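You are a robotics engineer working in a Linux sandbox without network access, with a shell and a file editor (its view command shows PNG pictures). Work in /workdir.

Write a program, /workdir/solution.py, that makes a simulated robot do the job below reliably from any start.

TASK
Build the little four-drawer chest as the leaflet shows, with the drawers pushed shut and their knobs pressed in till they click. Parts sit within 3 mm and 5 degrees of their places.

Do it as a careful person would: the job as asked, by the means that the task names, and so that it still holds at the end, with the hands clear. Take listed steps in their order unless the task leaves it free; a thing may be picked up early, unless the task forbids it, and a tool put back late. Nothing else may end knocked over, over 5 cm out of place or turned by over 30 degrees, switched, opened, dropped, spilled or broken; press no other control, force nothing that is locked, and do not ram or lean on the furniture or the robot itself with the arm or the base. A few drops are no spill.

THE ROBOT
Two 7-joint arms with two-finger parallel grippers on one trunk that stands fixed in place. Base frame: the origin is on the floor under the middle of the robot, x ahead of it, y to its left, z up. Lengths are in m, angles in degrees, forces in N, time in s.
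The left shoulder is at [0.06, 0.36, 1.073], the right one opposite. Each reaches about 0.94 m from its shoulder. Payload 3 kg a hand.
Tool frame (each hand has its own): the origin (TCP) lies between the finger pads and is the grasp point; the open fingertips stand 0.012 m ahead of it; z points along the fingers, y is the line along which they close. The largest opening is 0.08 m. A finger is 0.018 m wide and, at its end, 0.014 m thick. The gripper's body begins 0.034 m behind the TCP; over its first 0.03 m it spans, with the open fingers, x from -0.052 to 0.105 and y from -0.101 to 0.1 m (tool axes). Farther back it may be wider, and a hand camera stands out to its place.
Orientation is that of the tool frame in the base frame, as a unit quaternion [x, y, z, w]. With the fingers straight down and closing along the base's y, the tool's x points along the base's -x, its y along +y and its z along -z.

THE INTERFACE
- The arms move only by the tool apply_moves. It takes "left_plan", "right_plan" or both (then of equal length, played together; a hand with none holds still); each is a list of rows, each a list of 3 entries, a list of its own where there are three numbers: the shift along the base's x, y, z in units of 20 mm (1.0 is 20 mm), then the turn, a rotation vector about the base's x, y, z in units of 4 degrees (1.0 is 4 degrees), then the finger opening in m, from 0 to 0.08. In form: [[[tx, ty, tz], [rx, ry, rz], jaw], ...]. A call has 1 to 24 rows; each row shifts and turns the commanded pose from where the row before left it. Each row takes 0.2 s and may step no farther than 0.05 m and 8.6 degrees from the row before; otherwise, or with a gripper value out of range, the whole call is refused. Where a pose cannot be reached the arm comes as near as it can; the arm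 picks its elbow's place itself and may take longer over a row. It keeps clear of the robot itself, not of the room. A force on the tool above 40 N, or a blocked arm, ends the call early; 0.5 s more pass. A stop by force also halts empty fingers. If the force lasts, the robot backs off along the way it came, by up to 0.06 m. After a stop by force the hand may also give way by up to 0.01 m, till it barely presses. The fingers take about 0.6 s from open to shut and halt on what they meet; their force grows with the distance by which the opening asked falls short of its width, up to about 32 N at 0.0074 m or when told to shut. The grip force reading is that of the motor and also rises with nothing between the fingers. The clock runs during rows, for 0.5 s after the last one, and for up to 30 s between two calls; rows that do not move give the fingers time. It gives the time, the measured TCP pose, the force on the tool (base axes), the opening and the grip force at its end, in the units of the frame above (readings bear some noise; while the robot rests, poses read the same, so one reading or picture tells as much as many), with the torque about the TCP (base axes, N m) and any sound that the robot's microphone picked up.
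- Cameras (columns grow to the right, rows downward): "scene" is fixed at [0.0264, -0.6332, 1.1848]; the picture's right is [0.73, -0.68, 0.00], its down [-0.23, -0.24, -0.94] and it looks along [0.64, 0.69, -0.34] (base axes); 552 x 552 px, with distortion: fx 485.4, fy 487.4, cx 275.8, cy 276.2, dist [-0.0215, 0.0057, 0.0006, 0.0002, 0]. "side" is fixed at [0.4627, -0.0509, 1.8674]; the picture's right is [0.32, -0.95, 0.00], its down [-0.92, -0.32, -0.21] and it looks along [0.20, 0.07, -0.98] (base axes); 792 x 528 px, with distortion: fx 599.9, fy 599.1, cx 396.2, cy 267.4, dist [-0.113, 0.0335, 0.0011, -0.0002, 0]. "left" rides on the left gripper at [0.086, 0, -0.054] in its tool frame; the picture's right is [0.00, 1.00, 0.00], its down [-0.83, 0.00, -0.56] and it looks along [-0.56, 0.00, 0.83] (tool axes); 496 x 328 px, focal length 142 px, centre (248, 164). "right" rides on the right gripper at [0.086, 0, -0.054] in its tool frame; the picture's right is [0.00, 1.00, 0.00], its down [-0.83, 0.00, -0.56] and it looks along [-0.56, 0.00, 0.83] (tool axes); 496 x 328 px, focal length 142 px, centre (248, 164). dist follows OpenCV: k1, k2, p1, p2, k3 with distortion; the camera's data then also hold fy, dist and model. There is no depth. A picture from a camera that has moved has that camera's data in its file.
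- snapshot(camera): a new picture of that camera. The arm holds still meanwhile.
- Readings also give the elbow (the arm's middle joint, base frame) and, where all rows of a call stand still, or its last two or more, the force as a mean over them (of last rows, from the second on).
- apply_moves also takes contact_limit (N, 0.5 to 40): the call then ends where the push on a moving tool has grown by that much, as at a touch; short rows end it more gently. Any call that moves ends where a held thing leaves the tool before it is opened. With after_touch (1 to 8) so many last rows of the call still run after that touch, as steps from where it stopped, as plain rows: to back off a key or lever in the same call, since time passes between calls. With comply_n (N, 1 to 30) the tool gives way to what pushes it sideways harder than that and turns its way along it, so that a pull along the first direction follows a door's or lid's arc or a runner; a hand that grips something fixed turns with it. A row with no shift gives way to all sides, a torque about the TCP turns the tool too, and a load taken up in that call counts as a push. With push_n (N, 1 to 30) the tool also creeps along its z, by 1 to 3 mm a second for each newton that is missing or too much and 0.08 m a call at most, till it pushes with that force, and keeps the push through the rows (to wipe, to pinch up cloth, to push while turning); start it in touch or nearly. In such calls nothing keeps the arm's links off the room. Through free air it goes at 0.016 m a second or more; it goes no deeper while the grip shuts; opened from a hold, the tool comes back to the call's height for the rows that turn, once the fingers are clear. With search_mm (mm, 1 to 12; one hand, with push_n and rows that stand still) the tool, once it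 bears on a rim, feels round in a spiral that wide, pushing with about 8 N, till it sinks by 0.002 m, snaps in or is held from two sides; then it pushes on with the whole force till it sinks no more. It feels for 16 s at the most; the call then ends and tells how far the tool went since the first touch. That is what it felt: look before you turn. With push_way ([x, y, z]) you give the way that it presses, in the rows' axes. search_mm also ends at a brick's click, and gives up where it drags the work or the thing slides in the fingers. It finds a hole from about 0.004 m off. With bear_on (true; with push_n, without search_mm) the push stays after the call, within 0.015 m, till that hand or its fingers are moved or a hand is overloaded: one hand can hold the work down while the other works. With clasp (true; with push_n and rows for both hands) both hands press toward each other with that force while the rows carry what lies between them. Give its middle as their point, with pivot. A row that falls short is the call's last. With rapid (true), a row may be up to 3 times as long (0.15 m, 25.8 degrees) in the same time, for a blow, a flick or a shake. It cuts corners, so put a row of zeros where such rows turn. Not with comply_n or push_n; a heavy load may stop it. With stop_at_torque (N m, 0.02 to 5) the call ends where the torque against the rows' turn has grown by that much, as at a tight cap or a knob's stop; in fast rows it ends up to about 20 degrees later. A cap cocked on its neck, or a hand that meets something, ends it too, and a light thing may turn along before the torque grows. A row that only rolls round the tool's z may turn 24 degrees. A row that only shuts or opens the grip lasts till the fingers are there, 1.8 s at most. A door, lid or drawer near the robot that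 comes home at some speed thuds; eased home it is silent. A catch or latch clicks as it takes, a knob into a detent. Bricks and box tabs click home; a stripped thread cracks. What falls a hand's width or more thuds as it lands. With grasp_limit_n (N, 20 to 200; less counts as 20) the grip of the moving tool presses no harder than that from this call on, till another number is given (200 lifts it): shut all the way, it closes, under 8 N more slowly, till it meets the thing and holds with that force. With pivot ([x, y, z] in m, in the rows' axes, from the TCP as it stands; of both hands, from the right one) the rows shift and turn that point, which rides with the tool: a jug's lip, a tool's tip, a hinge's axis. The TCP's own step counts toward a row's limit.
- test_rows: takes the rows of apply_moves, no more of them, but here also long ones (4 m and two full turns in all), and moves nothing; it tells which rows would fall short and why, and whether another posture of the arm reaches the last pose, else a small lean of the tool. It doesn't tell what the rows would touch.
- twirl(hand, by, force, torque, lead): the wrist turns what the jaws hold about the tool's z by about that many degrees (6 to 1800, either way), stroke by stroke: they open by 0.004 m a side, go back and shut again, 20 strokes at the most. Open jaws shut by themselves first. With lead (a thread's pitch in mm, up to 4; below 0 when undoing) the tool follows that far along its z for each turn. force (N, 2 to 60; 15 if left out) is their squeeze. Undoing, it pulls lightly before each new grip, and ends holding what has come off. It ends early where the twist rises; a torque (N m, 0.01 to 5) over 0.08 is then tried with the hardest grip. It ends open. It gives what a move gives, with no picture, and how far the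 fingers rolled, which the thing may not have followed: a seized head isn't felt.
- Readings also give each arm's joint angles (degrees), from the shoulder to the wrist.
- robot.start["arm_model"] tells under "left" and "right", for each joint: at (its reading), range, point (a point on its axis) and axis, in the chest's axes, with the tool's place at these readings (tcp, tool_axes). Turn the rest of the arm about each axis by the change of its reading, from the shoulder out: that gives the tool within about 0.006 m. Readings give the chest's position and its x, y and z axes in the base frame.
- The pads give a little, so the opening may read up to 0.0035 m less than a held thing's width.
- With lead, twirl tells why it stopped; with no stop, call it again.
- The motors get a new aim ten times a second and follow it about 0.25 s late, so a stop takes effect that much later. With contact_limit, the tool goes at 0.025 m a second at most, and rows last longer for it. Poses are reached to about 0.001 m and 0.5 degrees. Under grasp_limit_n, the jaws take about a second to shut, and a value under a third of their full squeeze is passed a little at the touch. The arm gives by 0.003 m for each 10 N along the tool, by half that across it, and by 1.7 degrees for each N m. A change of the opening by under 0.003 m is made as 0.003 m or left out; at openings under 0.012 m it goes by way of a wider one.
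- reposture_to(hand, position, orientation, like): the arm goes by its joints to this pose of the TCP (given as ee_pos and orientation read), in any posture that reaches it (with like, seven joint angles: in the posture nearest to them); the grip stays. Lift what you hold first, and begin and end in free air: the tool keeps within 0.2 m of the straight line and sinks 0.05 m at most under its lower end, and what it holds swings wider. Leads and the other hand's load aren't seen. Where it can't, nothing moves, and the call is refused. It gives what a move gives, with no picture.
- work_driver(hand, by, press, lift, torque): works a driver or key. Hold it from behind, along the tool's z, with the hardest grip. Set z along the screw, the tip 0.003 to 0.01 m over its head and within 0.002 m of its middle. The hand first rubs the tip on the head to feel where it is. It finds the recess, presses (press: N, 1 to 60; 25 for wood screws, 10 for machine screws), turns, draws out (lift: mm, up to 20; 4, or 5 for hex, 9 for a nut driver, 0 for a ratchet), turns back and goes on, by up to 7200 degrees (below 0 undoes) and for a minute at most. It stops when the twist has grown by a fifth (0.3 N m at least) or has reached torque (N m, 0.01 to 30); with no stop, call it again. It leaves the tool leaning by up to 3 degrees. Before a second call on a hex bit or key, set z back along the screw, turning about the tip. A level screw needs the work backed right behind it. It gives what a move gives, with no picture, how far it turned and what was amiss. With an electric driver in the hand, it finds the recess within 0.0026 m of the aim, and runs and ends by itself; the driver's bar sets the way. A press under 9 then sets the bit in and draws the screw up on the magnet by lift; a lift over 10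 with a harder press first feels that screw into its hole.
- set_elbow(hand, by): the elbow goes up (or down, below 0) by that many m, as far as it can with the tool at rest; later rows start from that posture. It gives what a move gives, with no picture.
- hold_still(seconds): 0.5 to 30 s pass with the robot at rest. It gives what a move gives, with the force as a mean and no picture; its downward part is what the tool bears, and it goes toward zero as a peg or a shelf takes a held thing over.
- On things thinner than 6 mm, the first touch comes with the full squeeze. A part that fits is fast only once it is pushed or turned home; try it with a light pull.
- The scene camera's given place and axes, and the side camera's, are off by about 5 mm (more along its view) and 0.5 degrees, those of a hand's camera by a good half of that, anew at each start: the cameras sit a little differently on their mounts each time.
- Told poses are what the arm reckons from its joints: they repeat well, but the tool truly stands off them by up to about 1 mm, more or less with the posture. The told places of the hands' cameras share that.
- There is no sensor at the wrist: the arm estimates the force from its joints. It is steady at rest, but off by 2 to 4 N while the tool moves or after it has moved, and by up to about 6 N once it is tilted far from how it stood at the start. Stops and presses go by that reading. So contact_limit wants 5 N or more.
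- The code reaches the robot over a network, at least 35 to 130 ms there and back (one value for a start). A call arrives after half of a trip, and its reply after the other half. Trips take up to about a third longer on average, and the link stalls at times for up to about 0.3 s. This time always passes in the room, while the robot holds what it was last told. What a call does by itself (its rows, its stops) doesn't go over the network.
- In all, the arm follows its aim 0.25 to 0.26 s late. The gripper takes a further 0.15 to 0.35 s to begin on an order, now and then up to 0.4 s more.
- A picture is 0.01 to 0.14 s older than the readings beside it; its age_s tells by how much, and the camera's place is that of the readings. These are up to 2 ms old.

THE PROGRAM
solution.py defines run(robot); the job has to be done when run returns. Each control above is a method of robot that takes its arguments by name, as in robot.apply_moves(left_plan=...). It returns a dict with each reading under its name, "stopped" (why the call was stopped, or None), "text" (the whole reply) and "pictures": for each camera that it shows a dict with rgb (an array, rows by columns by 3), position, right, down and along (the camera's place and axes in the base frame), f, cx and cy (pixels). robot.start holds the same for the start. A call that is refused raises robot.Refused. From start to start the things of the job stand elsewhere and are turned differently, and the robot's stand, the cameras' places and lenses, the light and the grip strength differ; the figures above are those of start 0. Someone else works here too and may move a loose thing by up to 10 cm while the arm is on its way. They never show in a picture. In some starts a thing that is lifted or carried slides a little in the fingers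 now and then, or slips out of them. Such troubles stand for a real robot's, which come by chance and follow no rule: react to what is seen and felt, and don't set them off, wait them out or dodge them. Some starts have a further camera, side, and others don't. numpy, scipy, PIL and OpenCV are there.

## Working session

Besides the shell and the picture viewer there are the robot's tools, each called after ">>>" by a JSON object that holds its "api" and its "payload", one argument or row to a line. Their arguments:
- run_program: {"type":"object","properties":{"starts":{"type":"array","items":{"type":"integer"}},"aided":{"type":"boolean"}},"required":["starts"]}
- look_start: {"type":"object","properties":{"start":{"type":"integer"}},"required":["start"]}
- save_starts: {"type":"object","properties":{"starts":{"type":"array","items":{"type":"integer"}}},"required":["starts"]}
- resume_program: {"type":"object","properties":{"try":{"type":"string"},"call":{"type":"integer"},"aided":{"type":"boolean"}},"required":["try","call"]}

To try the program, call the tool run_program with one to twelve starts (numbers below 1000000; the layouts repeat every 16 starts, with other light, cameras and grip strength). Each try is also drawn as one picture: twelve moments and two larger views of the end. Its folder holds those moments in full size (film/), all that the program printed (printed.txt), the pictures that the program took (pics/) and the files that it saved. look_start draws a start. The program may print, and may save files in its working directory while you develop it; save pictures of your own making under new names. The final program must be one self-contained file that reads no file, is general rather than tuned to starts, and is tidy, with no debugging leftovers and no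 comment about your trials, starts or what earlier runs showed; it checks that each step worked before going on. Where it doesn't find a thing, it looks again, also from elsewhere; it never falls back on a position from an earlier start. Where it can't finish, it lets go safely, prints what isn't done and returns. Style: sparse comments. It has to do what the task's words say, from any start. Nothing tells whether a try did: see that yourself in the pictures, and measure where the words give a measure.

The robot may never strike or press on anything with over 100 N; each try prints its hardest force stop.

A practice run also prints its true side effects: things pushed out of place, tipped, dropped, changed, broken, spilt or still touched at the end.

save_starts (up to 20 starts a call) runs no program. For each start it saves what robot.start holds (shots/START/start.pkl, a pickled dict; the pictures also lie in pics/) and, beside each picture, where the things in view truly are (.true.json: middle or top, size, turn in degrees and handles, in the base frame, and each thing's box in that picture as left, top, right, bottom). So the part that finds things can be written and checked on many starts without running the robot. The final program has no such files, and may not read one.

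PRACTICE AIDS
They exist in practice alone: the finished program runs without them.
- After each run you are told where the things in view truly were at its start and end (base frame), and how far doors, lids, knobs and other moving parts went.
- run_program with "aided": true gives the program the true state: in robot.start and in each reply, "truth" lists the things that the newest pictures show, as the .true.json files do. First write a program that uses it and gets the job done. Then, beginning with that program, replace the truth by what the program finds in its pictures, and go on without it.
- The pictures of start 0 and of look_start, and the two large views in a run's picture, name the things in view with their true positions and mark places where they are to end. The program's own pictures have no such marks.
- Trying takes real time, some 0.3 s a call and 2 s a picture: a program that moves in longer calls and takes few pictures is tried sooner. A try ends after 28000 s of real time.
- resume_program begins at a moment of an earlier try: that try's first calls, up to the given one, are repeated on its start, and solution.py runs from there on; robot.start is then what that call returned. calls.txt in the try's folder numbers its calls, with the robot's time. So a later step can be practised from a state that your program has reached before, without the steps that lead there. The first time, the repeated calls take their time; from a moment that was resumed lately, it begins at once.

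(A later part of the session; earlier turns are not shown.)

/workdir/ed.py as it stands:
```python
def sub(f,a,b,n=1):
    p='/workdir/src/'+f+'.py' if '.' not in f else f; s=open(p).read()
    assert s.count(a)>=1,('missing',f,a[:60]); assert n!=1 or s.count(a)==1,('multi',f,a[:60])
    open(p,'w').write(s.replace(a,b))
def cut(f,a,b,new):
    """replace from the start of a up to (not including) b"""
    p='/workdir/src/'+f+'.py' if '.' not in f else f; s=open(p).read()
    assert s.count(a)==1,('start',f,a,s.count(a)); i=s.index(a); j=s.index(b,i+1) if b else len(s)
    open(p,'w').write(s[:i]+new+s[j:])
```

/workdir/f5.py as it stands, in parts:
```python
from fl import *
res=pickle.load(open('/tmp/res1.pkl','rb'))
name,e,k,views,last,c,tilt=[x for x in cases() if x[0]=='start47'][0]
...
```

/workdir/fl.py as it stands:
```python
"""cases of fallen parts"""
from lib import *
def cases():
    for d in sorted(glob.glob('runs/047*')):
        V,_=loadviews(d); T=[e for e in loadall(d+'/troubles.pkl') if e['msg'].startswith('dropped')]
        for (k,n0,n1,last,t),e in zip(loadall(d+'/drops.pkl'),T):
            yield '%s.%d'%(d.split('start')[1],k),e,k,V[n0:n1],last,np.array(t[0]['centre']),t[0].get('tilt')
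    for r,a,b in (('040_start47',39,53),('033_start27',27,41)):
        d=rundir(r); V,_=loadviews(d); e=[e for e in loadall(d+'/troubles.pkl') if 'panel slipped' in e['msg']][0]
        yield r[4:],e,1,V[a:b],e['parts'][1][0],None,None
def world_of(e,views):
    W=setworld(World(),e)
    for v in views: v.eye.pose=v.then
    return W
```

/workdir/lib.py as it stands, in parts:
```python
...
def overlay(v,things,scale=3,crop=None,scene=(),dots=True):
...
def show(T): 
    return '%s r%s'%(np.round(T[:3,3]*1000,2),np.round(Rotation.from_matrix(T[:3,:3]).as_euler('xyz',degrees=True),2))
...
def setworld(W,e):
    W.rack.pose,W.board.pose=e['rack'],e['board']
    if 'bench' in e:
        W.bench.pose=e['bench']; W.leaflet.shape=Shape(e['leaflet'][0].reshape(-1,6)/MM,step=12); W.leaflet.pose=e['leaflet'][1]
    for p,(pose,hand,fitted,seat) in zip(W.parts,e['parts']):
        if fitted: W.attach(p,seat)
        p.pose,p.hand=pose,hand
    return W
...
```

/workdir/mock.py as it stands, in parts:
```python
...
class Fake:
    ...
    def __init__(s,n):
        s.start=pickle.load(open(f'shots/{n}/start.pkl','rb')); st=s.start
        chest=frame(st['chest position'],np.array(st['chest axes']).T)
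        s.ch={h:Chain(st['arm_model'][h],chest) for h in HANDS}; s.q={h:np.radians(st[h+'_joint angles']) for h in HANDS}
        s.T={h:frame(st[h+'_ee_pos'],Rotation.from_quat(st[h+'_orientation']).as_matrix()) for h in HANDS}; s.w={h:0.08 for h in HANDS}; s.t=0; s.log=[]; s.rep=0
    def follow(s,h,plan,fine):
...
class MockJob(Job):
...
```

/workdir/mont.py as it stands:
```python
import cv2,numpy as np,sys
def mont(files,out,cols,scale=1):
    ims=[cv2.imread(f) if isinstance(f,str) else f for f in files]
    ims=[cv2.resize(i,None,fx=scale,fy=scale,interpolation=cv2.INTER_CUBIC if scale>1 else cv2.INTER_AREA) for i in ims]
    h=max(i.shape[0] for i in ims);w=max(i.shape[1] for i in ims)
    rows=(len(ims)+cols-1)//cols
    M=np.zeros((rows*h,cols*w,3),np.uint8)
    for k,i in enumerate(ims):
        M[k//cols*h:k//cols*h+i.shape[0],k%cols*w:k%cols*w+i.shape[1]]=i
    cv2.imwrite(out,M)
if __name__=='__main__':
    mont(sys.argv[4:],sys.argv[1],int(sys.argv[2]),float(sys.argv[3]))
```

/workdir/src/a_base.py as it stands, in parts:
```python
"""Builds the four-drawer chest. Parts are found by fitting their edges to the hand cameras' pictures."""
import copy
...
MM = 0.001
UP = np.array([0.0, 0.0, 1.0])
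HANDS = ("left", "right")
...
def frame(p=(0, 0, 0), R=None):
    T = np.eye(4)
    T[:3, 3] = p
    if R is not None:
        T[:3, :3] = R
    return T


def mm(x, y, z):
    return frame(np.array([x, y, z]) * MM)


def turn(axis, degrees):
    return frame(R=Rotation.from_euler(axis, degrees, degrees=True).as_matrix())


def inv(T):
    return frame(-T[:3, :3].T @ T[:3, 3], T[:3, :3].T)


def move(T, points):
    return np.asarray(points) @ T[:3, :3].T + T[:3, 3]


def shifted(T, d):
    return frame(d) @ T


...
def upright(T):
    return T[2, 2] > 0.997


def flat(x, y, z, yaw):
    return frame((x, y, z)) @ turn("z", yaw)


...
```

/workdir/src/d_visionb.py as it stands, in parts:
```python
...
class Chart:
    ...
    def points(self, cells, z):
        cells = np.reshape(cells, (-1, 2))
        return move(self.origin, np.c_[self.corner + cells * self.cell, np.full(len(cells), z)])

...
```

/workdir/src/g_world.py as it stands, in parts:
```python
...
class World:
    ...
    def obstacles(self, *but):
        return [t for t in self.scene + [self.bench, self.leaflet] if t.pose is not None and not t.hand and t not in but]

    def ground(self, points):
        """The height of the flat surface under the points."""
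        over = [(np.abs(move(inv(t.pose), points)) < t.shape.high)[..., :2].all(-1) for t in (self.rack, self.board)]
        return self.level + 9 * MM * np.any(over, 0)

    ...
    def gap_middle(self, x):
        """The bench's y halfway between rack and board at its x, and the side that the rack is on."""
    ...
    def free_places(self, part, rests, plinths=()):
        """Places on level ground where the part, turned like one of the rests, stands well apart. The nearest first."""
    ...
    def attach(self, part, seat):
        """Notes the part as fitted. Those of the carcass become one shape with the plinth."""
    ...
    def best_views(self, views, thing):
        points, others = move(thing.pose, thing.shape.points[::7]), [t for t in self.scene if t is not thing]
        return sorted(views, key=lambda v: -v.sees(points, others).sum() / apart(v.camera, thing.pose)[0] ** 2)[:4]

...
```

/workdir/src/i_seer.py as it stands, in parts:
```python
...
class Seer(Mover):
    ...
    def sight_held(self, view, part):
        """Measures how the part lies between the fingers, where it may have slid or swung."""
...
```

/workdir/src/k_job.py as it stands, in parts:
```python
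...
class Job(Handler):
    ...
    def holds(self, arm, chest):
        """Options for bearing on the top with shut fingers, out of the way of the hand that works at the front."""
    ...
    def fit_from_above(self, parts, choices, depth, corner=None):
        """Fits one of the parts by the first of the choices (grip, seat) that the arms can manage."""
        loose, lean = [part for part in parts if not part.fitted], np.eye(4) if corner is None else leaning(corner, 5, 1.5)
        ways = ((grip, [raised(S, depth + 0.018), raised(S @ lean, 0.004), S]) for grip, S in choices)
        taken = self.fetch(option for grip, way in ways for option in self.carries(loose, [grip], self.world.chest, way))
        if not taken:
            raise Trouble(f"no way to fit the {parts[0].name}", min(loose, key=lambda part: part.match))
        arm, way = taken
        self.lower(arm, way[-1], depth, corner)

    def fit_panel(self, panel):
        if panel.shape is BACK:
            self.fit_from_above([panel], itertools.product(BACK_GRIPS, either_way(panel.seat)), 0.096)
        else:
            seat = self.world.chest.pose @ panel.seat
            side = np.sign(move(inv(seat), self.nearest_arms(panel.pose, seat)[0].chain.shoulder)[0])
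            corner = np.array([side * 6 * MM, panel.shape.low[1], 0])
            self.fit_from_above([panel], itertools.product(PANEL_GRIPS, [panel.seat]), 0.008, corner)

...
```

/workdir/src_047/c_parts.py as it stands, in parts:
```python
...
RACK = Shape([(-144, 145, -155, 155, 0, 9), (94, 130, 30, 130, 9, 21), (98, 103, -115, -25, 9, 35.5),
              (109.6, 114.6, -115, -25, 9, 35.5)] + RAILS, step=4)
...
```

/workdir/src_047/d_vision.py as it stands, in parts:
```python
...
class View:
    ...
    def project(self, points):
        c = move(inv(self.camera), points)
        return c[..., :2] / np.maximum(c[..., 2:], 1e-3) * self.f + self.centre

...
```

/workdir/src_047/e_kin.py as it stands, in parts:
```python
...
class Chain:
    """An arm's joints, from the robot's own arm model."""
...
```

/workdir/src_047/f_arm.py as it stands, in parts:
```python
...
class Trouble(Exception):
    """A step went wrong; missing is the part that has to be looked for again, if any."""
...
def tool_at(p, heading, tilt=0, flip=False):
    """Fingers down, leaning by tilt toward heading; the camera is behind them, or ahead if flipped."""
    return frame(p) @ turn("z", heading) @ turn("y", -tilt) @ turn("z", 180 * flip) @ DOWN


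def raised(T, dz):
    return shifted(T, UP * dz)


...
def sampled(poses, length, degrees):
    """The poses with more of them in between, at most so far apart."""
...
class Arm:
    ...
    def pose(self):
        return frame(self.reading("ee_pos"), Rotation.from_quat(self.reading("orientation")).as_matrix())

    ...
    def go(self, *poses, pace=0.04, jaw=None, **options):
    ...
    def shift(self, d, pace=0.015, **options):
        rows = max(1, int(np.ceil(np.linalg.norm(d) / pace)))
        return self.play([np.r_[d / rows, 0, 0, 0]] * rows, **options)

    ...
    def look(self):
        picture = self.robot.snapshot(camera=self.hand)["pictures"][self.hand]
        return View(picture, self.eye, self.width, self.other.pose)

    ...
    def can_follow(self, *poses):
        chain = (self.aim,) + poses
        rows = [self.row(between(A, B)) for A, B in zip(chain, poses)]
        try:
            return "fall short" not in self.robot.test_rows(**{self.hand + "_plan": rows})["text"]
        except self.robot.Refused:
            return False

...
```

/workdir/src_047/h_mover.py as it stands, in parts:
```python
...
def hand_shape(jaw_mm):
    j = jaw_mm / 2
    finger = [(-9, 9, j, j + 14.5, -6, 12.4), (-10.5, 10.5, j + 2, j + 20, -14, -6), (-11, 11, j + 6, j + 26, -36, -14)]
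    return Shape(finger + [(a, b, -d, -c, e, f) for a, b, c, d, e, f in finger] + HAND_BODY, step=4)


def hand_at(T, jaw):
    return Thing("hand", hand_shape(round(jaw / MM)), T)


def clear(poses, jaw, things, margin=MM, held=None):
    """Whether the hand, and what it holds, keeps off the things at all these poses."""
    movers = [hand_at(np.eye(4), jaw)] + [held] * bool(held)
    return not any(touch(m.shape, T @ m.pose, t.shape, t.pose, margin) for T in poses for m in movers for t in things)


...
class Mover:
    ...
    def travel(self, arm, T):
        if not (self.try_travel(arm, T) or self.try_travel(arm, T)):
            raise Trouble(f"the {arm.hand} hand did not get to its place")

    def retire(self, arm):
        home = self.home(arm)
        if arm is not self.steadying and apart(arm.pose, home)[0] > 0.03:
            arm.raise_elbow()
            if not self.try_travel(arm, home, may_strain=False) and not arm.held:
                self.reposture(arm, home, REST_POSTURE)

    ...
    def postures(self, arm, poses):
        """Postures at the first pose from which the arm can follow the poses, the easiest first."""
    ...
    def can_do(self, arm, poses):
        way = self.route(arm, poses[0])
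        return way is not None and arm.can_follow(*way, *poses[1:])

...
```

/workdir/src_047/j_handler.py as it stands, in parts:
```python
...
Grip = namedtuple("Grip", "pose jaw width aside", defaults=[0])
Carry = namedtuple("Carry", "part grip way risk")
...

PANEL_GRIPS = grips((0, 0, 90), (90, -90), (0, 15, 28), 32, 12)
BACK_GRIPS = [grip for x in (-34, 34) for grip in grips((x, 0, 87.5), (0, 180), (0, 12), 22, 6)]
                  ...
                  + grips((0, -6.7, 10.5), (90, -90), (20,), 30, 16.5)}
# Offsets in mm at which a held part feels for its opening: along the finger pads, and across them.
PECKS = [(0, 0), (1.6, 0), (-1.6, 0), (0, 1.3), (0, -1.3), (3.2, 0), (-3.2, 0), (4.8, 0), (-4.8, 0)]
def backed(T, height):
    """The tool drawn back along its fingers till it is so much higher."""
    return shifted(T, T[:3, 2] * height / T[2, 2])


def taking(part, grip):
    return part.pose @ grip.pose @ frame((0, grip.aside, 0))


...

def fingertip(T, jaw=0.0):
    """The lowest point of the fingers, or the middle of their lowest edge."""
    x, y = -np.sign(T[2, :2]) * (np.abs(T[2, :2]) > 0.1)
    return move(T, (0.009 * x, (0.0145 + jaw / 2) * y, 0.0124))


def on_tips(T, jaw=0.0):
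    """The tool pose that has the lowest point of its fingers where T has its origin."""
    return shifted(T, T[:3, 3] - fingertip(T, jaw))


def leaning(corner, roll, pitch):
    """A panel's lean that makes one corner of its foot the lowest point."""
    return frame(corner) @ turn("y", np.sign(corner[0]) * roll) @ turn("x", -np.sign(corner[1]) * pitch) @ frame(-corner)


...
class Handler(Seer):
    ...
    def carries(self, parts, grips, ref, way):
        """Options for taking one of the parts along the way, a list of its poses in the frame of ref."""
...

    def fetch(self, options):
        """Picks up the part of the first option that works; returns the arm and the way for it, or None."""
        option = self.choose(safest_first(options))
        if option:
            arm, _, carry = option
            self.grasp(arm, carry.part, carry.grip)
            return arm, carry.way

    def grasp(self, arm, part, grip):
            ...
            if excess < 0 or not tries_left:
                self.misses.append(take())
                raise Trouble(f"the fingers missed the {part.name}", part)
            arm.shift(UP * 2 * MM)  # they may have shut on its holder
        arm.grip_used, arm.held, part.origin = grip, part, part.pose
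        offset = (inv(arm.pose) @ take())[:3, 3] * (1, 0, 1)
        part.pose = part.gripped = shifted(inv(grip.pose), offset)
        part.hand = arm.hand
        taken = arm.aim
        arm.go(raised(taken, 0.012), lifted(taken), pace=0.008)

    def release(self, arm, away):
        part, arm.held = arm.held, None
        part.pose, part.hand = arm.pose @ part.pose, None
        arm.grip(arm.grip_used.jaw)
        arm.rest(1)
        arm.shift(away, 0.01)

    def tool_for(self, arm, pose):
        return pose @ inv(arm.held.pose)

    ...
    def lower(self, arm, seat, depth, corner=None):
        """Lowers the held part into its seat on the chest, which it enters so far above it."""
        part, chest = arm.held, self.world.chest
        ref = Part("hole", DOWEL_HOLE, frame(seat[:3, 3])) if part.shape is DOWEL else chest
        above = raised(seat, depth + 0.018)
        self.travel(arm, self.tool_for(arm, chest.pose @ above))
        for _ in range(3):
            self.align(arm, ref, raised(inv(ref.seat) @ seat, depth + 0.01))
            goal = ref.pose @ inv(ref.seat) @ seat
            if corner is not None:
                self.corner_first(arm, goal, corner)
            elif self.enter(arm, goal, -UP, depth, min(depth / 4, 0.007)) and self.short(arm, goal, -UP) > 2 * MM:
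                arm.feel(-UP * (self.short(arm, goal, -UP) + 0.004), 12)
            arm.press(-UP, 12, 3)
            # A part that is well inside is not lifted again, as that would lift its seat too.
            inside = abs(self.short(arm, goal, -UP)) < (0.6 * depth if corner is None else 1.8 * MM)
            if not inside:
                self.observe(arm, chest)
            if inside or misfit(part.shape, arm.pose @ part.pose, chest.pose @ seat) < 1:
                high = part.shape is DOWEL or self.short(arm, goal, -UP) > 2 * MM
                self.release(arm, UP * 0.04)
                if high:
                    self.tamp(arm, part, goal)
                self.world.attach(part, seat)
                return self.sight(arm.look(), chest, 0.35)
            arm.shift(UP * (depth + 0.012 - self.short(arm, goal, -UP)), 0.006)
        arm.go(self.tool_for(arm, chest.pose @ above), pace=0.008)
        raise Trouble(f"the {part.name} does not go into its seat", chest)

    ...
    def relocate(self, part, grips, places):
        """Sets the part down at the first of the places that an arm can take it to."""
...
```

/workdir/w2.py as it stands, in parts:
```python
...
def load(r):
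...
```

```bash
cd /workdir; python3 - <<'EOF'
from ed import *
s=open('src/j_handler.py').read()
a=s.index('def fingertip(T'); b=s.index('def leaning(')
helpers=s[a:b]; s=s[:a]+s[b:]
s=s.replace('PANEL_GRIPS = grips(',helpers+'''def pinches(point, side, heading, width):
    """Fingertips on a ridge that lies toward one side, slanted along it so that they can tip it up on end."""
    slants = [on_tips(tool_at((0, 0, 0), heading + back, 45, True)) for back in (0, 180)]
    return [Grip(mm(*point) @ turn("y", 90 * side) @ T, (width + 14) * MM, width * MM) for T in slants]


PANEL_GRIPS = grips(''')
s=s.replace('''# Offsets in mm at which''','''CORNER_GRIPS = [grip for flip in (True, False) for z in (90, 72) for end in (1, -1)
                for grip in grips((0, -33 * end, z), (90 * end,), (45,), 32, 12, flip)]
RIB_GRIPS = [grip for y in (0, -20, 20) for side in (1, -1) for grip in pinches((6.5 * side, y, 56.5), side, 90, 5)]
# Offsets in mm at which''')
s=s.replace('''        self.release(arm, UP * 0.04)
        part.pose = pose
''','''        self.release(arm, -arm.pose[:3, 2] * 0.04)
        part.pose = pose
''')
s+='''
    def stand_up(self, part):
        """Stands a fallen panel on free ground. One that lies flat is first tipped up on edge by its rib."""
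        world = self.world
        ribs = [grip for grip in RIB_GRIPS if part.shape.holds(grip.pose[None, :3, 3] * (0.4, 1, 0) + UP * 0.0565)[0]]
        for grips, tips in ((PANEL_GRIPS + CORNER_GRIPS, (0,)), (ribs, (90, -90))):
            rests = [world.bench.pose @ turn("z", yaw) @ turn("x", tip) for yaw in (-90, 90, 0, 180) for tip in tips]
            if self.relocate(part, grips, world.free_places(part, rests)):
                return True
'''
open('src/j_handler.py','w').write(s)
cut('k_job','''        ways = ((grip, [raised(S, depth + 0.018)''','''    def fit_panel''','''        ways = [(grip, [raised(S, depth + 0.018), raised(S @ lean, 0.004), S]) for grip, S in choices]
        for _ in range(3):
            taken = self.fetch(option for grip, way in ways for option in self.carries(loose, [grip], self.world.chest, way))
            if taken:
                arm, way = taken
                return self.lower(arm, way[-1], depth, corner)
            if not any(self.stand_up(part) for part in loose if not upright(part.pose)):
                break
        raise Trouble(f"no way to fit the {parts[0].name}", min(loose, key=lambda part: part.match))

''')
EOF
cat > f6.py <<'EOF'
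"""mock righting of the fallen panels found in the drop runs"""
from mock import *
import mock,fl
res={**pickle.load(open('/tmp/res0.pkl','rb')),**pickle.load(open('/tmp/res1.pkl','rb'))}
mock.Job=MockJob
for i,(name,e,k,views,last,c,tilt) in enumerate(fl.cases()):
    if i%2!=int(sys.argv[1]) or len(sys.argv)>2 and name not in sys.argv[2:]: continue
    n=int(name.replace('start','').split('.')[0])%16
    f=Fake(n); f.start.update({k:v for k,v in e['state'].items() if k!='pictures'})
    for h in HANDS: f.q[h]=np.radians(f.start[h+'_joint angles']); f.T[h]=frame(f.start[h+'_ee_pos'],Rotation.from_quat(f.start[h+'_orientation']).as_matrix())
    chest=frame(f.start['chest position'],np.array(f.start['chest axes']).T); f.ch={h:Chain(f.start['arm_model'][h],chest) for h in HANDS}
    j=MockJob(f); W=setworld(j.world,e); part=W.parts[k]; part.pose=res[name]; t=time.time()
    for p in W.panels[:k-1]:
        if not p.fitted and name not in('7.2','0.2','0.3'): W.attach(p,p.seat)
    for a in j.arms: a.aim=a.pose
    sd=j.set_down
    def set_down(arm,pose,*a): print('[%s]'%show(inv(W.bench.pose)@pose),end=' '); sd(arm,pose,*a)
    j.set_down=set_down
    print(name,tilt,end=': ')
    try: j.fit_panel(part); print('OK',end=' ')
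    except Trouble as x: print('FAIL',x,end=' ')
    print('%.0fs'%(time.time()-t),flush=True)
EOF
export OMP_NUM_THREADS=1; time (python3 f6.py 0 > /tmp/o0 2>&1 & python3 f6.py 1 > /tmp/o1 2>&1; wait); cat /tmp/o0 /tmp/o1
```

```text
0.1 90: FAIL no way to fit the left side panel 6s
0.3 0: L:midd OK 0s
12.3 37: FAIL no way to fit the middle panel 4s
14.3 74: FAIL no way to fit the middle panel 4s
2.2 17: FAIL no way to fit the right side panel 3s
2.4 90: R:back* OK 1s
7.2 0: L:righ OK 0s
7.4 99: FAIL no way to fit the back panel 2s
9.4 36: L:back* [[  47. -268.    0.] r[ 0.  0. 90.]] down R:back OK 3s
start27 None: FAIL no way to fit the left side panel 5s
0.2 0: L:righ OK 1s
0.4 85: FAIL no way to fit the back panel 2s
14.2 0: R:righ OK 0s
14.4 0: L:back OK 0s
2.3 90: FAIL no way to fit the middle panel 10s
7.1 56: FAIL no way to fit the left side panel 4s
7.3 73: FAIL no way to fit the middle panel 5s
9.3 0: L:midd OK 1s
start47 None: FAIL no way to fit the left side panel 3s
real	0m31.504s
user	0m57.751s
sys	0m1.308s
```

```bash
cd /workdir; python3 - <<'EOF'
s=open('f6.py').read()
s=s.replace("    print(name,tilt,end=': ')\n","""    print(name,tilt,end=': ')
    if len(sys.argv)>2:
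        for G in (PANEL_GRIPS+CORNER_GRIPS,RIB_GRIPS):
            o=[]
            for g in G:
                T=taking(part,g); P=sampled([T,backed(T,0.045),raised(backed(T,0.045),0.08)],0.015,9)
                o.append('%.0f%s'%(np.degrees(np.arccos(-T[2,2])),''.join(t.name[:2] for t in W.obstacles() if not clear(P,g.jaw,[t]))))
            print(o)
        for tips in ((0,),(90,-90)):
            P=list(W.free_places(part,[W.bench.pose @ turn("z", yaw) @ turn("x", tip) for yaw in (-90, 90, 0, 180) for tip in tips])); print(len(P),[tuple((inv(W.bench.pose)@T@frame(part.shape.middle))[:2,3].round(2).tolist()) for T in P[::4]])
""")
open('f6.py','w').write(s)
EOF
export OMP_NUM_THREADS=1; python3 f6.py 0 14.3 12.3 2.2 start27;  python3 f6.py 1 7.1 start47
```

```text
12.3 37: ['37ba', '37ba', '40ba', '38ba', '47ba', '43ba', '57ba', '53ba', '57ramiba', '53miba', '57ba', '53ba', '57ramiba', '53miba']
['67plmibe', '63plmi', '117raplmibadobe', '113raplmibadotobe', '67plmibe', '63plmi', '117raplmibadobe', '113raplmibadotobe', '67plmibe', '63plmi', '117raplmibadobe', '113raplmibadotobe']
24 [(0.25, 0.06), (0.29, 0.09), (0.3, 0.03), (0.29, -0.03), (0.29, -0.09), (0.05, -0.3)]
48 [(0.25, 0.06), (0.25, -0.0), (0.29, 0.09), (0.29, 0.03), (0.3, 0.03), (0.29, -0.03), (0.27, -0.05), (0.29, -0.09), (0.22, 0.39), (0.04, -0.24), (0.05, -0.3), (0.05, -0.36)]
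FAIL no way to fit the middle panel 7s
14.3 74: ['74rabe', '74rabe', '75rabe', '74rabe', '76rabe', '75rabe', '80rabe', '78ratobe', '80ramibe', '78ramitobe', '80rabe', '78ratobe', '80ramibe', '78ramitobe']
['48rami', '46rami', '134ramibe', '132ramitobe', '48rami', '46rami', '134ramibe', '132ramitobe', '48rami', '46rami', '134ramitobe', '132ramitobe']
26 [(0.29, 0.1), (0.29, 0.04), (0.3, 0.04), (0.3, -0.02), (0.09, -0.11), (0.04, -0.24), (0.04, -0.36)]
52 [(0.25, 0.07), (0.3, 0.1), (0.25, 0.01), (0.3, 0.04), (0.3, 0.04), (0.3, -0.02), (0.3, -0.02), (0.25, -0.05), (0.1, -0.11), (0.3, -0.08), (0.04, -0.24), (0.04, -0.3), (0.03, -0.36)]
FAIL no way to fit the middle panel 7s
2.2 17: ['17ba', '17ba', '22ba', '22ba', '32ba', '32ba', '47ba', '47ba', '47riba', '47plriba', '47ba', '47ba', '47riba', '47plriba']
['78ribe', '78plridrbe', '102raplrimibabe', '102raplrimibatobe', '78ribe', '78plridrbe', '102raplrimibabe', '102rarimibatobe', '78plribe', '78plribele', '102raplrimibabe', '102raplrimibatobe']
20 [(0.25, 0.06), (0.3, 0.09), (0.3, -0.03), (0.29, -0.1), (0.05, -0.3)]
44 [(0.25, 0.06), (0.25, -0.0), (0.17, 0.33), (0.3, 0.09), (0.3, 0.03), (0.3, -0.03), (0.29, -0.05), (0.29, -0.09), (0.05, -0.24), (0.05, -0.3), (0.05, -0.36)]
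FAIL no way to fit the right side panel 6s
start27 None: ['89bopldrdrdrknknknknbe', '89bopldrdrdrdrknknknknbe', '84bopldrknknbe', '94raboplletodrdrbe', '79boplknbe', '98raboplleribadotodrdrbe', '75plbe', '104rabopllebadrbe', '75pllebe', '104rabopllebatobe', '75plbe', '104rabopllebadrbe', '75pllebe', '104rabopllebatobe']
['114rapllebe', '156rapllebe', '24le', '66lele', '114rapllebe', '156rapllebe', '24le', '66lele', '114rapllebe', '156rapllebe', '24le', '66lele']
26 [(0.29, 0.1), (0.3, 0.04), (0.25, -0.02), (0.3, -0.05), (0.04, -0.14), (0.05, -0.26), (0.05, -0.38)]
55 [(0.29, 0.1), (0.25, 0.06), (0.3, 0.04), (0.3, 0.02), (0.25, -0.02), (0.3, -0.02), (0.3, -0.05), (0.3, -0.08), (0.03, -0.1), (0.04, -0.15), (0.05, -0.21), (0.05, -0.27), (0.05, -0.33), (0.05, -0.39)]
FAIL no way to fit the left side panel 8s
7.1 56: ['56raribato', '56raribato', '58rarimiba', '56raribato', '62rarimibabe', '58rabato', '69rarimibabe', '64ratobe', '69ralerimibabe', '64raletobe', '69rarimibabe', '64ratobe', '69ralerimibabe', '64raletobe']
['57plle', '52le', '128raplleribadobe', '123rapllebadotobe', '57plle', '52le', '128raplleribadobe', '123raplleribadotobe', '57plle', '52le', '128raplleribadobe', '123rapllebadotobe']
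23 [(0.25, 0.07), (0.3, 0.08), (0.25, -0.05), (0.12, -0.11), (0.22, 0.39), (0.05, -0.3)]
48 [(0.25, 0.07), (0.25, 0.01), (0.3, 0.08), (0.3, 0.02), (0.25, -0.05), (0.3, -0.04), (0.23, -0.1), (0.29, -0.1), (0.25, 0.38), (0.05, -0.23), (0.05, -0.29), (0.05, -0.35)]
FAIL no way to fit the left side panel 7s
start47 None: ['81rarimibatobe', '81rarimibatobe', '81rarimibatobe', '81raribatobe', '82rarimibabe', '82rabatobe', '84rarimibabe', '83ratobe', '84ralerimibabe', '83raletobe', '84rarimibabe', '83ratobele', '84ralerimibabe', '83raletobele']
['46leba', '45le', '135rapllebatobe', '134rapllebatobe', '46leba', '45leba', '135rapllebabe', '134rapllebatobe', '46leba', '45le', '135rapllebatobe', '134rapllebatobe']
19 [(0.25, 0.06), (0.3, 0.07), (0.29, -0.05), (0.12, -0.11), (0.03, -0.34)]
40 [(0.25, 0.06), (0.25, -0.0), (0.3, 0.07), (0.3, 0.01), (0.29, -0.05), (0.15, -0.11), (0.3, -0.05), (0.09, -0.11), (0.04, -0.34), (0.05, -0.4)]
FAIL no way to fit the left side panel 5s
```

```bash
cd /workdir; cat > f7.py <<'EOF'
from lib import *
for y0,t0,fl in itertools.product((-20,-32),(0,15,30),(False,True)):
    G=mm(7.1,y0,56.5)@turn('y',90)@on_tips(tool_at((0,0,0),90,t0,fl)); o=[]
    for y1,t1,f1 in itertools.product((0,25),(0,15,28),(False,True)):
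        T=tool_at((0,y1*MM,0.09),-90,t1,f1); m=max([m for m in (0,4,8,12,16,20) if clear([T,backed(T,0.03),backed(T,0.06)],0.032,[hand_at(G,0.005)],m*MM) and clear([G,shifted(G,-G[:3,2]*0.03)],0.02,[hand_at(T,0.012)],m*MM)],default=-1)
        o.append('%d/%d%s:%d'%(y1,t1,'f'*f1,m))
    print(y0,t0,fl,' '.join(o))
EOF
python3 f7.py
```

```text
-20 0 False 0/0:-1 0/0f:-1 0/15:-1 0/15f:-1 0/28:-1 0/28f:-1 25/0:-1 25/0f:-1 25/15:4 25/15f:4 25/28:8 25/28f:8
-20 0 True 0/0:-1 0/0f:-1 0/15:-1 0/15f:-1 0/28:-1 0/28f:-1 25/0:-1 25/0f:-1 25/15:4 25/15f:4 25/28:8 25/28f:8
-20 15 False 0/0:-1 0/0f:-1 0/15:-1 0/15f:-1 0/28:-1 0/28f:-1 25/0:0 25/0f:0 25/15:8 25/15f:8 25/28:8 25/28f:8
-20 15 True 0/0:-1 0/0f:-1 0/15:-1 0/15f:-1 0/28:-1 0/28f:-1 25/0:0 25/0f:0 25/15:8 25/15f:8 25/28:8 25/28f:8
-20 30 False 0/0:-1 0/0f:-1 0/15:-1 0/15f:-1 0/28:-1 0/28f:-1 25/0:8 25/0f:8 25/15:12 25/15f:12 25/28:8 25/28f:8
-20 30 True 0/0:-1 0/0f:-1 0/15:-1 0/15f:-1 0/28:-1 0/28f:-1 25/0:8 25/0f:8 25/15:12 25/15f:12 25/28:8 25/28f:8
-32 0 False 0/0:-1 0/0f:-1 0/15:-1 0/15f:-1 0/28:0 0/28f:0 25/0:8 25/0f:8 25/15:12 25/15f:12 25/28:20 25/28f:20
-32 0 True 0/0:-1 0/0f:-1 0/15:-1 0/15f:-1 0/28:0 0/28f:0 25/0:8 25/0f:8 25/15:12 25/15f:12 25/28:20 25/28f:20
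-32 15 False 0/0:-1 0/0f:-1 0/15:-1 0/15f:-1 0/28:0 0/28f:0 25/0:8 25/0f:8 25/15:16 25/15f:16 25/28:16 25/28f:16
-32 15 True 0/0:-1 0/0f:-1 0/15:-1 0/15f:-1 0/28:0 0/28f:0 25/0:8 25/0f:8 25/15:16 25/15f:16 25/28:16 25/28f:16
-32 30 False 0/0:0 0/0f:0 0/15:0 0/15f:0 0/28:0 0/28f:0 25/0:20 25/0f:16 25/15:20 25/15f:20 25/28:20 25/28f:20
-32 30 True 0/0:0 0/0f:0 0/15:0 0/15f:0 0/28:0 0/28f:0 25/0:20 25/0f:16 25/15:20 25/15f:20 25/28:20 25/28f:20
```

```bash
cd /workdir; python3 - <<'EOF'
from ed import *
cut('j_handler','def pinches(','PANEL_GRIPS = grips(','''def pinch(point, side, heading, tilt, flip, width):
    """The fingers' very tips on a narrow thing, coming from one side along the part's x."""
    tool = mm(*point) @ turn("y", 90 * side) @ on_tips(tool_at((0, 0, 0), heading, tilt, flip))
    return Grip(tool, (width + 14) * MM, width * MM)


''')
cut('j_handler','CORNER_GRIPS = ','# Offsets in mm at which','''# A lying panel is lifted by one end of its rib; the other hand then takes it by the other end of its top edge.
RIB_GRIPS = [pinch((7.1 * side, -30 * end, 56.5), side, 90 * end, tilt, flip, 5)
             for tilt in (12, 0, 28) for flip in (False, True) for end in (1, -1) for side in (1, -1)]
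END_GRIPS = [grip for flip in (False, True) for end in (1, -1)
             for grip in grips((0, -25 * end, 90), (90 * end,), (15, 28), 32, 12, flip)]
''')
cut('j_handler','''    def stand_up(self, part):''',None,'''    def offers(self, part, ways):
        """Options for lifting a panel by its rib to where the other hand can take it on one of the ways (grip, poses)."""
        bench, chest = self.world.bench, self.world.chest
        for lean, yaw, grip, hand in itertools.product((45, 60), (0, 30, -30), RIB_GRIPS, (1, -1)):
            side = np.sign(grip.pose[0, 3])
            X = flat(0.1, self.world.gap_middle(0.1)[0], 0.17, 90 * hand * side + yaw) @ turn("y", -side * lean)
            ribbed = part.shape.holds(np.array([[9 * side, 0, 56.5]]) * MM)[0]
            for arm, poses, carry in self.carries([part] * int(ribbed), [grip], bench, [X]):
                tools = ([T @ taker.pose for T in [bench.pose @ X, *(chest.pose @ way)]] for taker, way in ways)
                if arm.hand == HANDS[hand < 0] and any(clear(onward[:1], 0.032, [hand_at(poses[-1], grip.jaw)], 0.008)
                                                       and self.postures(arm.other, onward) for onward in tools):
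                    yield arm, poses, carry

    def hand_over(self, part, ways):
        """Gets a lying panel into a hand by its top edge; returns what fetch does."""
        taken = self.fetch(self.offers(part, ways))
        if not taken:
            return None
        giver, (X,) = taken
        self.travel(giver, self.tool_for(giver, self.world.bench.pose @ X))
        self.sight_held(giver.look(), part)
        held, origin = part.pose, part.origin
        part.pose, part.hand, self.steadying = giver.pose @ held, None, giver
        try:
            taken = self.fetch(self.carries_along([part], ways))
        finally:
            self.steadying = None
            part.origin = origin if giver.held else part.holder.pose @ part.home
            if giver.held:
                part.pose, part.hand = held, giver.hand
        if not taken:
            raise Trouble(f"the other hand cannot take the {part.name}")
        self.retire(giver)
        return taken
''')
sub('j_handler','''    def fetch(self, options):''','''    def carries_along(self, parts, ways):
        return (option for grip, way in ways for option in self.carries(parts, [grip], self.world.chest, way))

    def fetch(self, options):''')
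sub('j_handler','''        taken = arm.aim
        arm.go(raised''','''        if arm.other.held:
            giver, arm.other.held = arm.other, None
            giver.grip(giver.grip_used.jaw)
            giver.shift(-giver.pose[:3, 2] * 0.1)
        taken = arm.aim
        arm.go(raised''')
cut('k_job','''        for _ in range(3):
            taken = self.fetch(option for grip, way in ways''','''    def fit_panel''','''        taken = self.fetch(self.carries_along(loose, ways))
        if not taken and not upright(loose[0].pose):
            taken = self.hand_over(loose[0], ways)
        if not taken:
            raise Trouble(f"no way to fit the {parts[0].name}", min(loose, key=lambda part: part.match))
        arm, way = taken
        self.lower(arm, way[-1], depth, corner)

''')
sub('k_job','itertools.product(PANEL_GRIPS, [panel.seat])','itertools.product(PANEL_GRIPS + END_GRIPS, [panel.seat])')
s=open('f6.py').read()
a=s.index("    if len(sys.argv)>2:\n"); b=s.index("    try: j.fit_panel")
s=s[:a]+s[b:]
open('f6.py','w').write(s)
EOF
export OMP_NUM_THREADS=1; time (python3 f6.py 0 > /tmp/o0 2>&1 & python3 f6.py 1 > /tmp/o1 2>&1; wait); cat /tmp/o0 /tmp/o1
```

```text
0.1 90: FAIL no way to fit the left side panel 0s
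0.3 0: L:midd OK 0s
12.3 37: FAIL no way to fit the middle panel 1s
14.3 74: FAIL no way to fit the middle panel 0s
2.2 17: FAIL no way to fit the right side panel 0s
2.4 90: R:back* OK 1s
7.2 0: L:righ OK 0s
7.4 99: L:back* FAIL the other hand cannot take the back panel 2s
9.4 36: FAIL no way to fit the back panel 2s
start27 None: FAIL no way to fit the left side panel 0s
0.2 0: L:righ OK 1s
0.4 85: FAIL no way to fit the back panel 1s
14.2 0: R:righ OK 0s
14.4 0: L:back OK 0s
2.3 90: FAIL no way to fit the middle panel 1s
7.1 56: R:left FAIL the other hand cannot take the left side panel 1s
7.3 73: FAIL no way to fit the middle panel 0s
9.3 0: L:midd OK 1s
start47 None: FAIL no way to fit the left side panel 2s
real	0m9.840s
user	0m17.697s
sys	0m1.103s
```

```bash
cd /workdir; python3 - <<'EOF'
from ed import *
sub('j_handler','''            ribbed = part.shape.holds(np.array([[9 * side, 0, 56.5]]) * MM)[0]
''','''            ribbed = np.isclose((side * part.shape.points[:, 0]).max(), 12 * MM)
''')
s=open('f6.py').read()
s=s.replace("    print(name,tilt,end=': ')\n","""    print(name,tilt,end=': ')
    if len(sys.argv)>2:
        o=[]
        for g in RIB_GRIPS:
            T=taking(part,g); P=sampled([T,backed(T,0.045),raised(backed(T,0.045),0.08)],0.015,9)
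            if T[2,2]<0: o.append('%.0f%s'%(np.degrees(np.arccos(-T[2,2])),''.join(t.name[:2] for t in W.obstacles() if not clear(P,g.jaw,[t]))))
        print(o)
        ch=j.choose
        def choose(options):
            options=list(itertools.islice(options,30)); print('\\n options',len(options),[(o[0].hand[0],[len(j.postures(o[0],o[1][:m])) for m in (2,4,5,6)]) for o in options[:8]],end=' '); r=ch(options); print(r is not None); return r
        j.choose=choose
""")
open('f6.py','w').write(s)
EOF
export OMP_NUM_THREADS=1; python3 f6.py 0 14.3 start27;  python3 f6.py 1 7.1 start47 2.3
```

```text
14.3 74: ['21ra', '19ra', '21ra', '19ra', '16ra', '16ra', '16ra', '16ra', '33ra', '31ra', '33ra', '31ra']

 options 0 [] False

 options 0 [] False
FAIL no way to fit the middle panel 1s
start27 None: ['9', '33le', '9', '33', '21', '21', '21', '21', '7', '49bele', '7', '49le']

 options 0 [] False

 options 0 [] False
FAIL no way to fit the left side panel 0s
2.3 90: ['12raba', '12ba', '12raba', '12ba', '0raba', '0ba', '0raba', '0ba', '28raba', '28ba', '28raba', '28ba']

 options 0 [] False

 options 0 [] False
FAIL no way to fit the middle panel 1s
7.1 56: ['37', '35', '37', '35', '35', '35', '35', '35', '45', '41', '45', '41']

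 options 0 [] False

 options 30 [('r', [4, 4, 1, 1]), ('r', [5, 5, 2, 2]), ('r', [3, 3, 3, 3]), ('l', [2, 2, 0, 0]), ('r', [3, 3, 1, 1]), ('l', [2, 2, 0, 0]), ('r', [4, 4, 4, 4]), ('r', [5, 4, 2, 2])] True
R:left 
 options 0 [] False
FAIL the other hand cannot take the left side panel 6s
start47 None: ['15ba', '15', '15ba', '15', '9ba', '9', '9ba', '9', '30ba', '29', '30ba', '29']

 options 0 [] False

 options 2 [('l', [2, 2, 0, 0]), ('l', [2, 2, 0, 0])] False
FAIL no way to fit the left side panel 2s
```

```bash
cd /workdir; python3 - <<'EOF'
from ed import *
cut('j_handler','''    def offers(self, part, ways):''',None,'''    def receipts(self, giver, tool, pose, part, ways):
        """Options for the other hand to take a panel at this pose, off the giver's tool, along one of the ways."""
        for grip, way in ways:
            take = pose @ grip.pose
            poses = [backed(take, 0.065), take] + [self.world.chest.pose @ X @ grip.pose for X in way]
            if take[2, 2] < -0.4 and clear(sampled(poses[:2], 0.02, 9), grip.jaw, [hand_at(tool, 0.02)], 0.008):
                yield giver.other, poses, Carry(part, grip, way, 0)

    def offers(self, part, ways):
        """Options for lifting a panel by its rib to where the other hand can take it."""
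        bench, y = self.world.bench, self.world.gap_middle(0.1)[0]
        for yaw, lean, grip, hand in itertools.product((0, 35, -35, 70, -70), (45, 60), RIB_GRIPS, (1, -1)):
            side = np.sign(grip.pose[0, 3])
            X = flat(0.08, y, 0.17, 90 * hand * side + yaw) @ turn("y", -side * lean)
            ribbed = np.isclose((side * part.shape.points[:, 0]).max(), 12 * MM)
            for arm, poses, carry in self.carries([part] * int(ribbed), [grip], bench, [X]):
                onward = self.receipts(arm, poses[-1], bench.pose @ X, part, ways)
                if arm.hand == HANDS[hand < 0] and any(self.postures(taker, way) for taker, way, _ in onward):
                    yield arm, poses, carry

    def hand_over(self, part, ways):
        """Gets a lying panel into a hand by its top edge; returns what fetch does."""
        taken = self.fetch(self.offers(part, ways))
        if not taken:
            return None
        giver, (X,) = taken
        self.travel(giver, self.tool_for(giver, self.world.bench.pose @ X))
        self.sight_held(giver.look(), part)
        held, origin = part.pose, part.origin
        part.pose, part.hand, self.steadying = giver.pose @ held, None, giver
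        try:
            taken = self.fetch(self.receipts(giver, giver.pose, part.pose, part, ways))
        finally:
            self.steadying = None
            part.origin = origin if giver.held else part.holder.pose @ part.home
            if giver.held:
                part.pose, part.hand = held, giver.hand
        if not taken:
            raise Trouble(f"the other hand cannot take the {part.name}")
        self.retire(giver)
        return taken
''')
sub('j_handler','''    def carries_along(self, parts, ways):
        return (option for grip, way in ways for option in self.carries(parts, [grip], self.world.chest, way))

''','')
sub('k_job','self.fetch(self.carries_along(loose, ways))','self.fetch(option for grip, way in ways for option in self.carries(loose, [grip], self.world.chest, way))')
sub('h_mover','''        return way is not None and arm.can_follow(*way, *poses[1:])''','''        onward = poses[1:2] if arm.other.held else poses[1:]  # a hand that hands something over is gone by then
        return way is not None and arm.can_follow(*way, *onward)''')
EOF
cat >> f6.py <<'EOF'
EOF
export OMP_NUM_THREADS=1; time (python3 f6.py 0 > /tmp/o0 2>&1 & python3 f6.py 1 > /tmp/o1 2>&1; wait); cat /tmp/o0 /tmp/o1;  python3 f6.py 0  start27;  python3 f6.py 1 start47 7.3; python3 - <<'EOF'
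from fl import *
res={**pickle.load(open('/tmp/res0.pkl','rb')),**pickle.load(open('/tmp/res1.pkl','rb'))}
for name,e,k,views,last,c,tilt in cases():
    if name=='14.3':
        W=world_of(e,views); T=inv(W.rack.pose)@res[name]; print(show(T))
        for g in RIB_GRIPS[8:12]:
            X=T@g.pose
            if X[2,2]<0:
                P=move(X,hand_shape(19).points); 
                for b in RACK.boxes:
                    m=((P>b[:,0]-MM)&(P<b[:,1]+MM)).all(1)
                    if m.any(): print((b*1e3).round().tolist(),(hand_shape(19).points[m][:2]*1e3).round().tolist())
EOF
```

```text
0.1 90: FAIL no way to fit the left side panel 0s
0.3 0: L:midd OK 0s
12.3 37: FAIL no way to fit the middle panel 1s
14.3 74: FAIL no way to fit the middle panel 1s
2.2 17: FAIL no way to fit the right side panel 0s
2.4 90: R:back* OK 1s
7.2 0: L:righ OK 0s
7.4 99: FAIL no way to fit the back panel 0s
9.4 36: FAIL no way to fit the back panel 0s
start27 None: FAIL no way to fit the left side panel 0s
0.2 0: L:righ OK 1s
0.4 85: FAIL no way to fit the back panel 0s
14.2 0: R:righ OK 0s
14.4 0: L:back OK 0s
2.3 90: FAIL no way to fit the middle panel 1s
7.1 56: R:left L:left OK 1s
7.3 73: FAIL no way to fit the middle panel 1s
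9.3 0: L:midd OK 1s
start47 None: FAIL no way to fit the left side panel 3s
start27 None: ['9', '33le', '9', '33', '21', '21', '21', '21', '7', '49bele', '7', '49le']

 options 0 [] False

 options 0 [] False
FAIL no way to fit the left side panel 0s
7.3 73: ['21raba', '21raba', '21raba', '21raba', '17ra', '17ra', '17ra', '17ra', '33raba', '32raba', '33raba', '32raba']

 options 0 [] False

 options 0 [] False
FAIL no way to fit the middle panel 1s
start47 None: ['15ba', '15', '15ba', '15', '9ba', '9', '9ba', '9', '30ba', '29', '30ba', '29']

 options 0 [] False

 options 4 [('l', [2, 2, 0, 0]), ('l', [2, 2, 0, 0]), ('l', [2, 2, 0, 0]), ('l', [2, 2, 0, 0])] False
FAIL no way to fit the left side panel 4s
[ 13.65 -77.15  17.56] r[  3.94 -73.91  -3.54]
[[-28.0, -22.0], [-123.0, -44.0], [9.0, 35.0]] [[-9.0, -18.0, 12.0], [-9.0, -14.0, 12.0]]
[[-28.0, -22.0], [-123.0, -44.0], [9.0, 35.0]] [[-9.0, 18.0, 12.0]]
real	0m9.765s
user	0m15.627s
sys	0m1.067s
```

```bash
cd /workdir; cat > f8.py <<'EOF'
from fl import *
res={**pickle.load(open('/tmp/res0.pkl','rb')),**pickle.load(open('/tmp/res1.pkl','rb'))}
ims=[]
for name,e,k,views,last,c,tilt in cases():
    W=world_of(e,views); T=inv(W.rack.pose)@res[name]; print(name,show(T),show(inv(W.bench.pose)@res[name]@frame(W.parts[k].shape.middle))[:24])
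    if name in('14.3','7.3'):
        p=W.parts[k]; p.pose=res[name]
        for v in W.best_views(views,p)[:3]:
            u=v.project(move(p.pose,p.shape.middle)[None])[0]
            ims.append(cv2.resize(overlay(v,[W.rack],4,(max(u[0]-80,0),u[0]+80,max(u[1]-65,0),u[1]+65),W.scene),(600,480)))
cv2.imwrite('/tmp/a.png',np.vstack([np.hstack(ims[i:i+3]) for i in range(0,len(ims),3)]))
EOF
python3 f8.py
```

```text
0.1 [203.54 -25.67  27.04] r[14.56 88.73 15.61] [136.01  17.14  25.15] r
0.2 [ 32.   -78.88   9.  ] r[ 0.    0.   -0.03] [ 90.31 245.58  61.  ] r
0.3 [179.68 -45.3   21.88] r[ 0.06 -0.12  1.  ] [118.2   93.87  73.87] r
0.4 [167.84  20.74  38.52] r[ 84.84 -24.85  15.14] [137.95  94.19  42.42] r
12.3 [170.88 -65.7   22.93] r[  2.9  -36.68  -4.78] [110.23 127.33  64.58] r
14.2 [246.99 -45.83  22.16] r[ 0.15  0.27 -1.29] [125.46  34.55  74.17] r
14.3 [ 13.65 -77.15  17.56] r[  3.94 -73.91  -3.54] [ 90.9  314.76  31.94] r
14.4 [107.23 -69.42   9.73] r[-0.53 -0.43 90.21] [100.19 171.73  57.47] r
2.2 [ 139.79 -104.51   10.65] r[ -0.07 -16.58  -0.18] [ 70.73 145.73  59.63] r
2.3 [ 65.94 -59.8   26.42] r[-13.29 -89.65  15.39] [112.77 254.09  26.73] r
2.4 [147.85 -60.34  68.88] r[ 89.46 -64.28  -0.48] [ 67.18 120.74  69.07] r
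7.1 [196.5   -6.5   25.24] r[  5.55 -55.49  -4.92] [160.33 125.33  57.03] r
7.2 [275.62 -34.28  22.57] r[-0.05  0.3   1.31] [133.78   7.76  74.59] r
7.3 [-16.69 -80.4   16.33] r[ 1.01 72.64  1.24] [ 88.34 247.8   31.84] r
7.4 [297.41 -76.    41.77] r[-99.34 -14.35 106.19] [80.83 29.13 34.26] r[-9
9.3 [ 40.71 -73.53  20.6 ] r[-0.   -0.31 -0.33] [105.49 222.39  72.6 ] r
9.4 [119.78 -35.77  10.02] r[36.02 -0.38 90.81] [141.81 114.42  48.64] r
start47 [212.54   4.25  27.88] r[  2.07 -80.66  -1.09] [160.46 115.14  39.28] r
start27 [168.57  78.29  23.45] r[ -86.46   69.16 -106.04] [232.88  53.7   21.79] r
```

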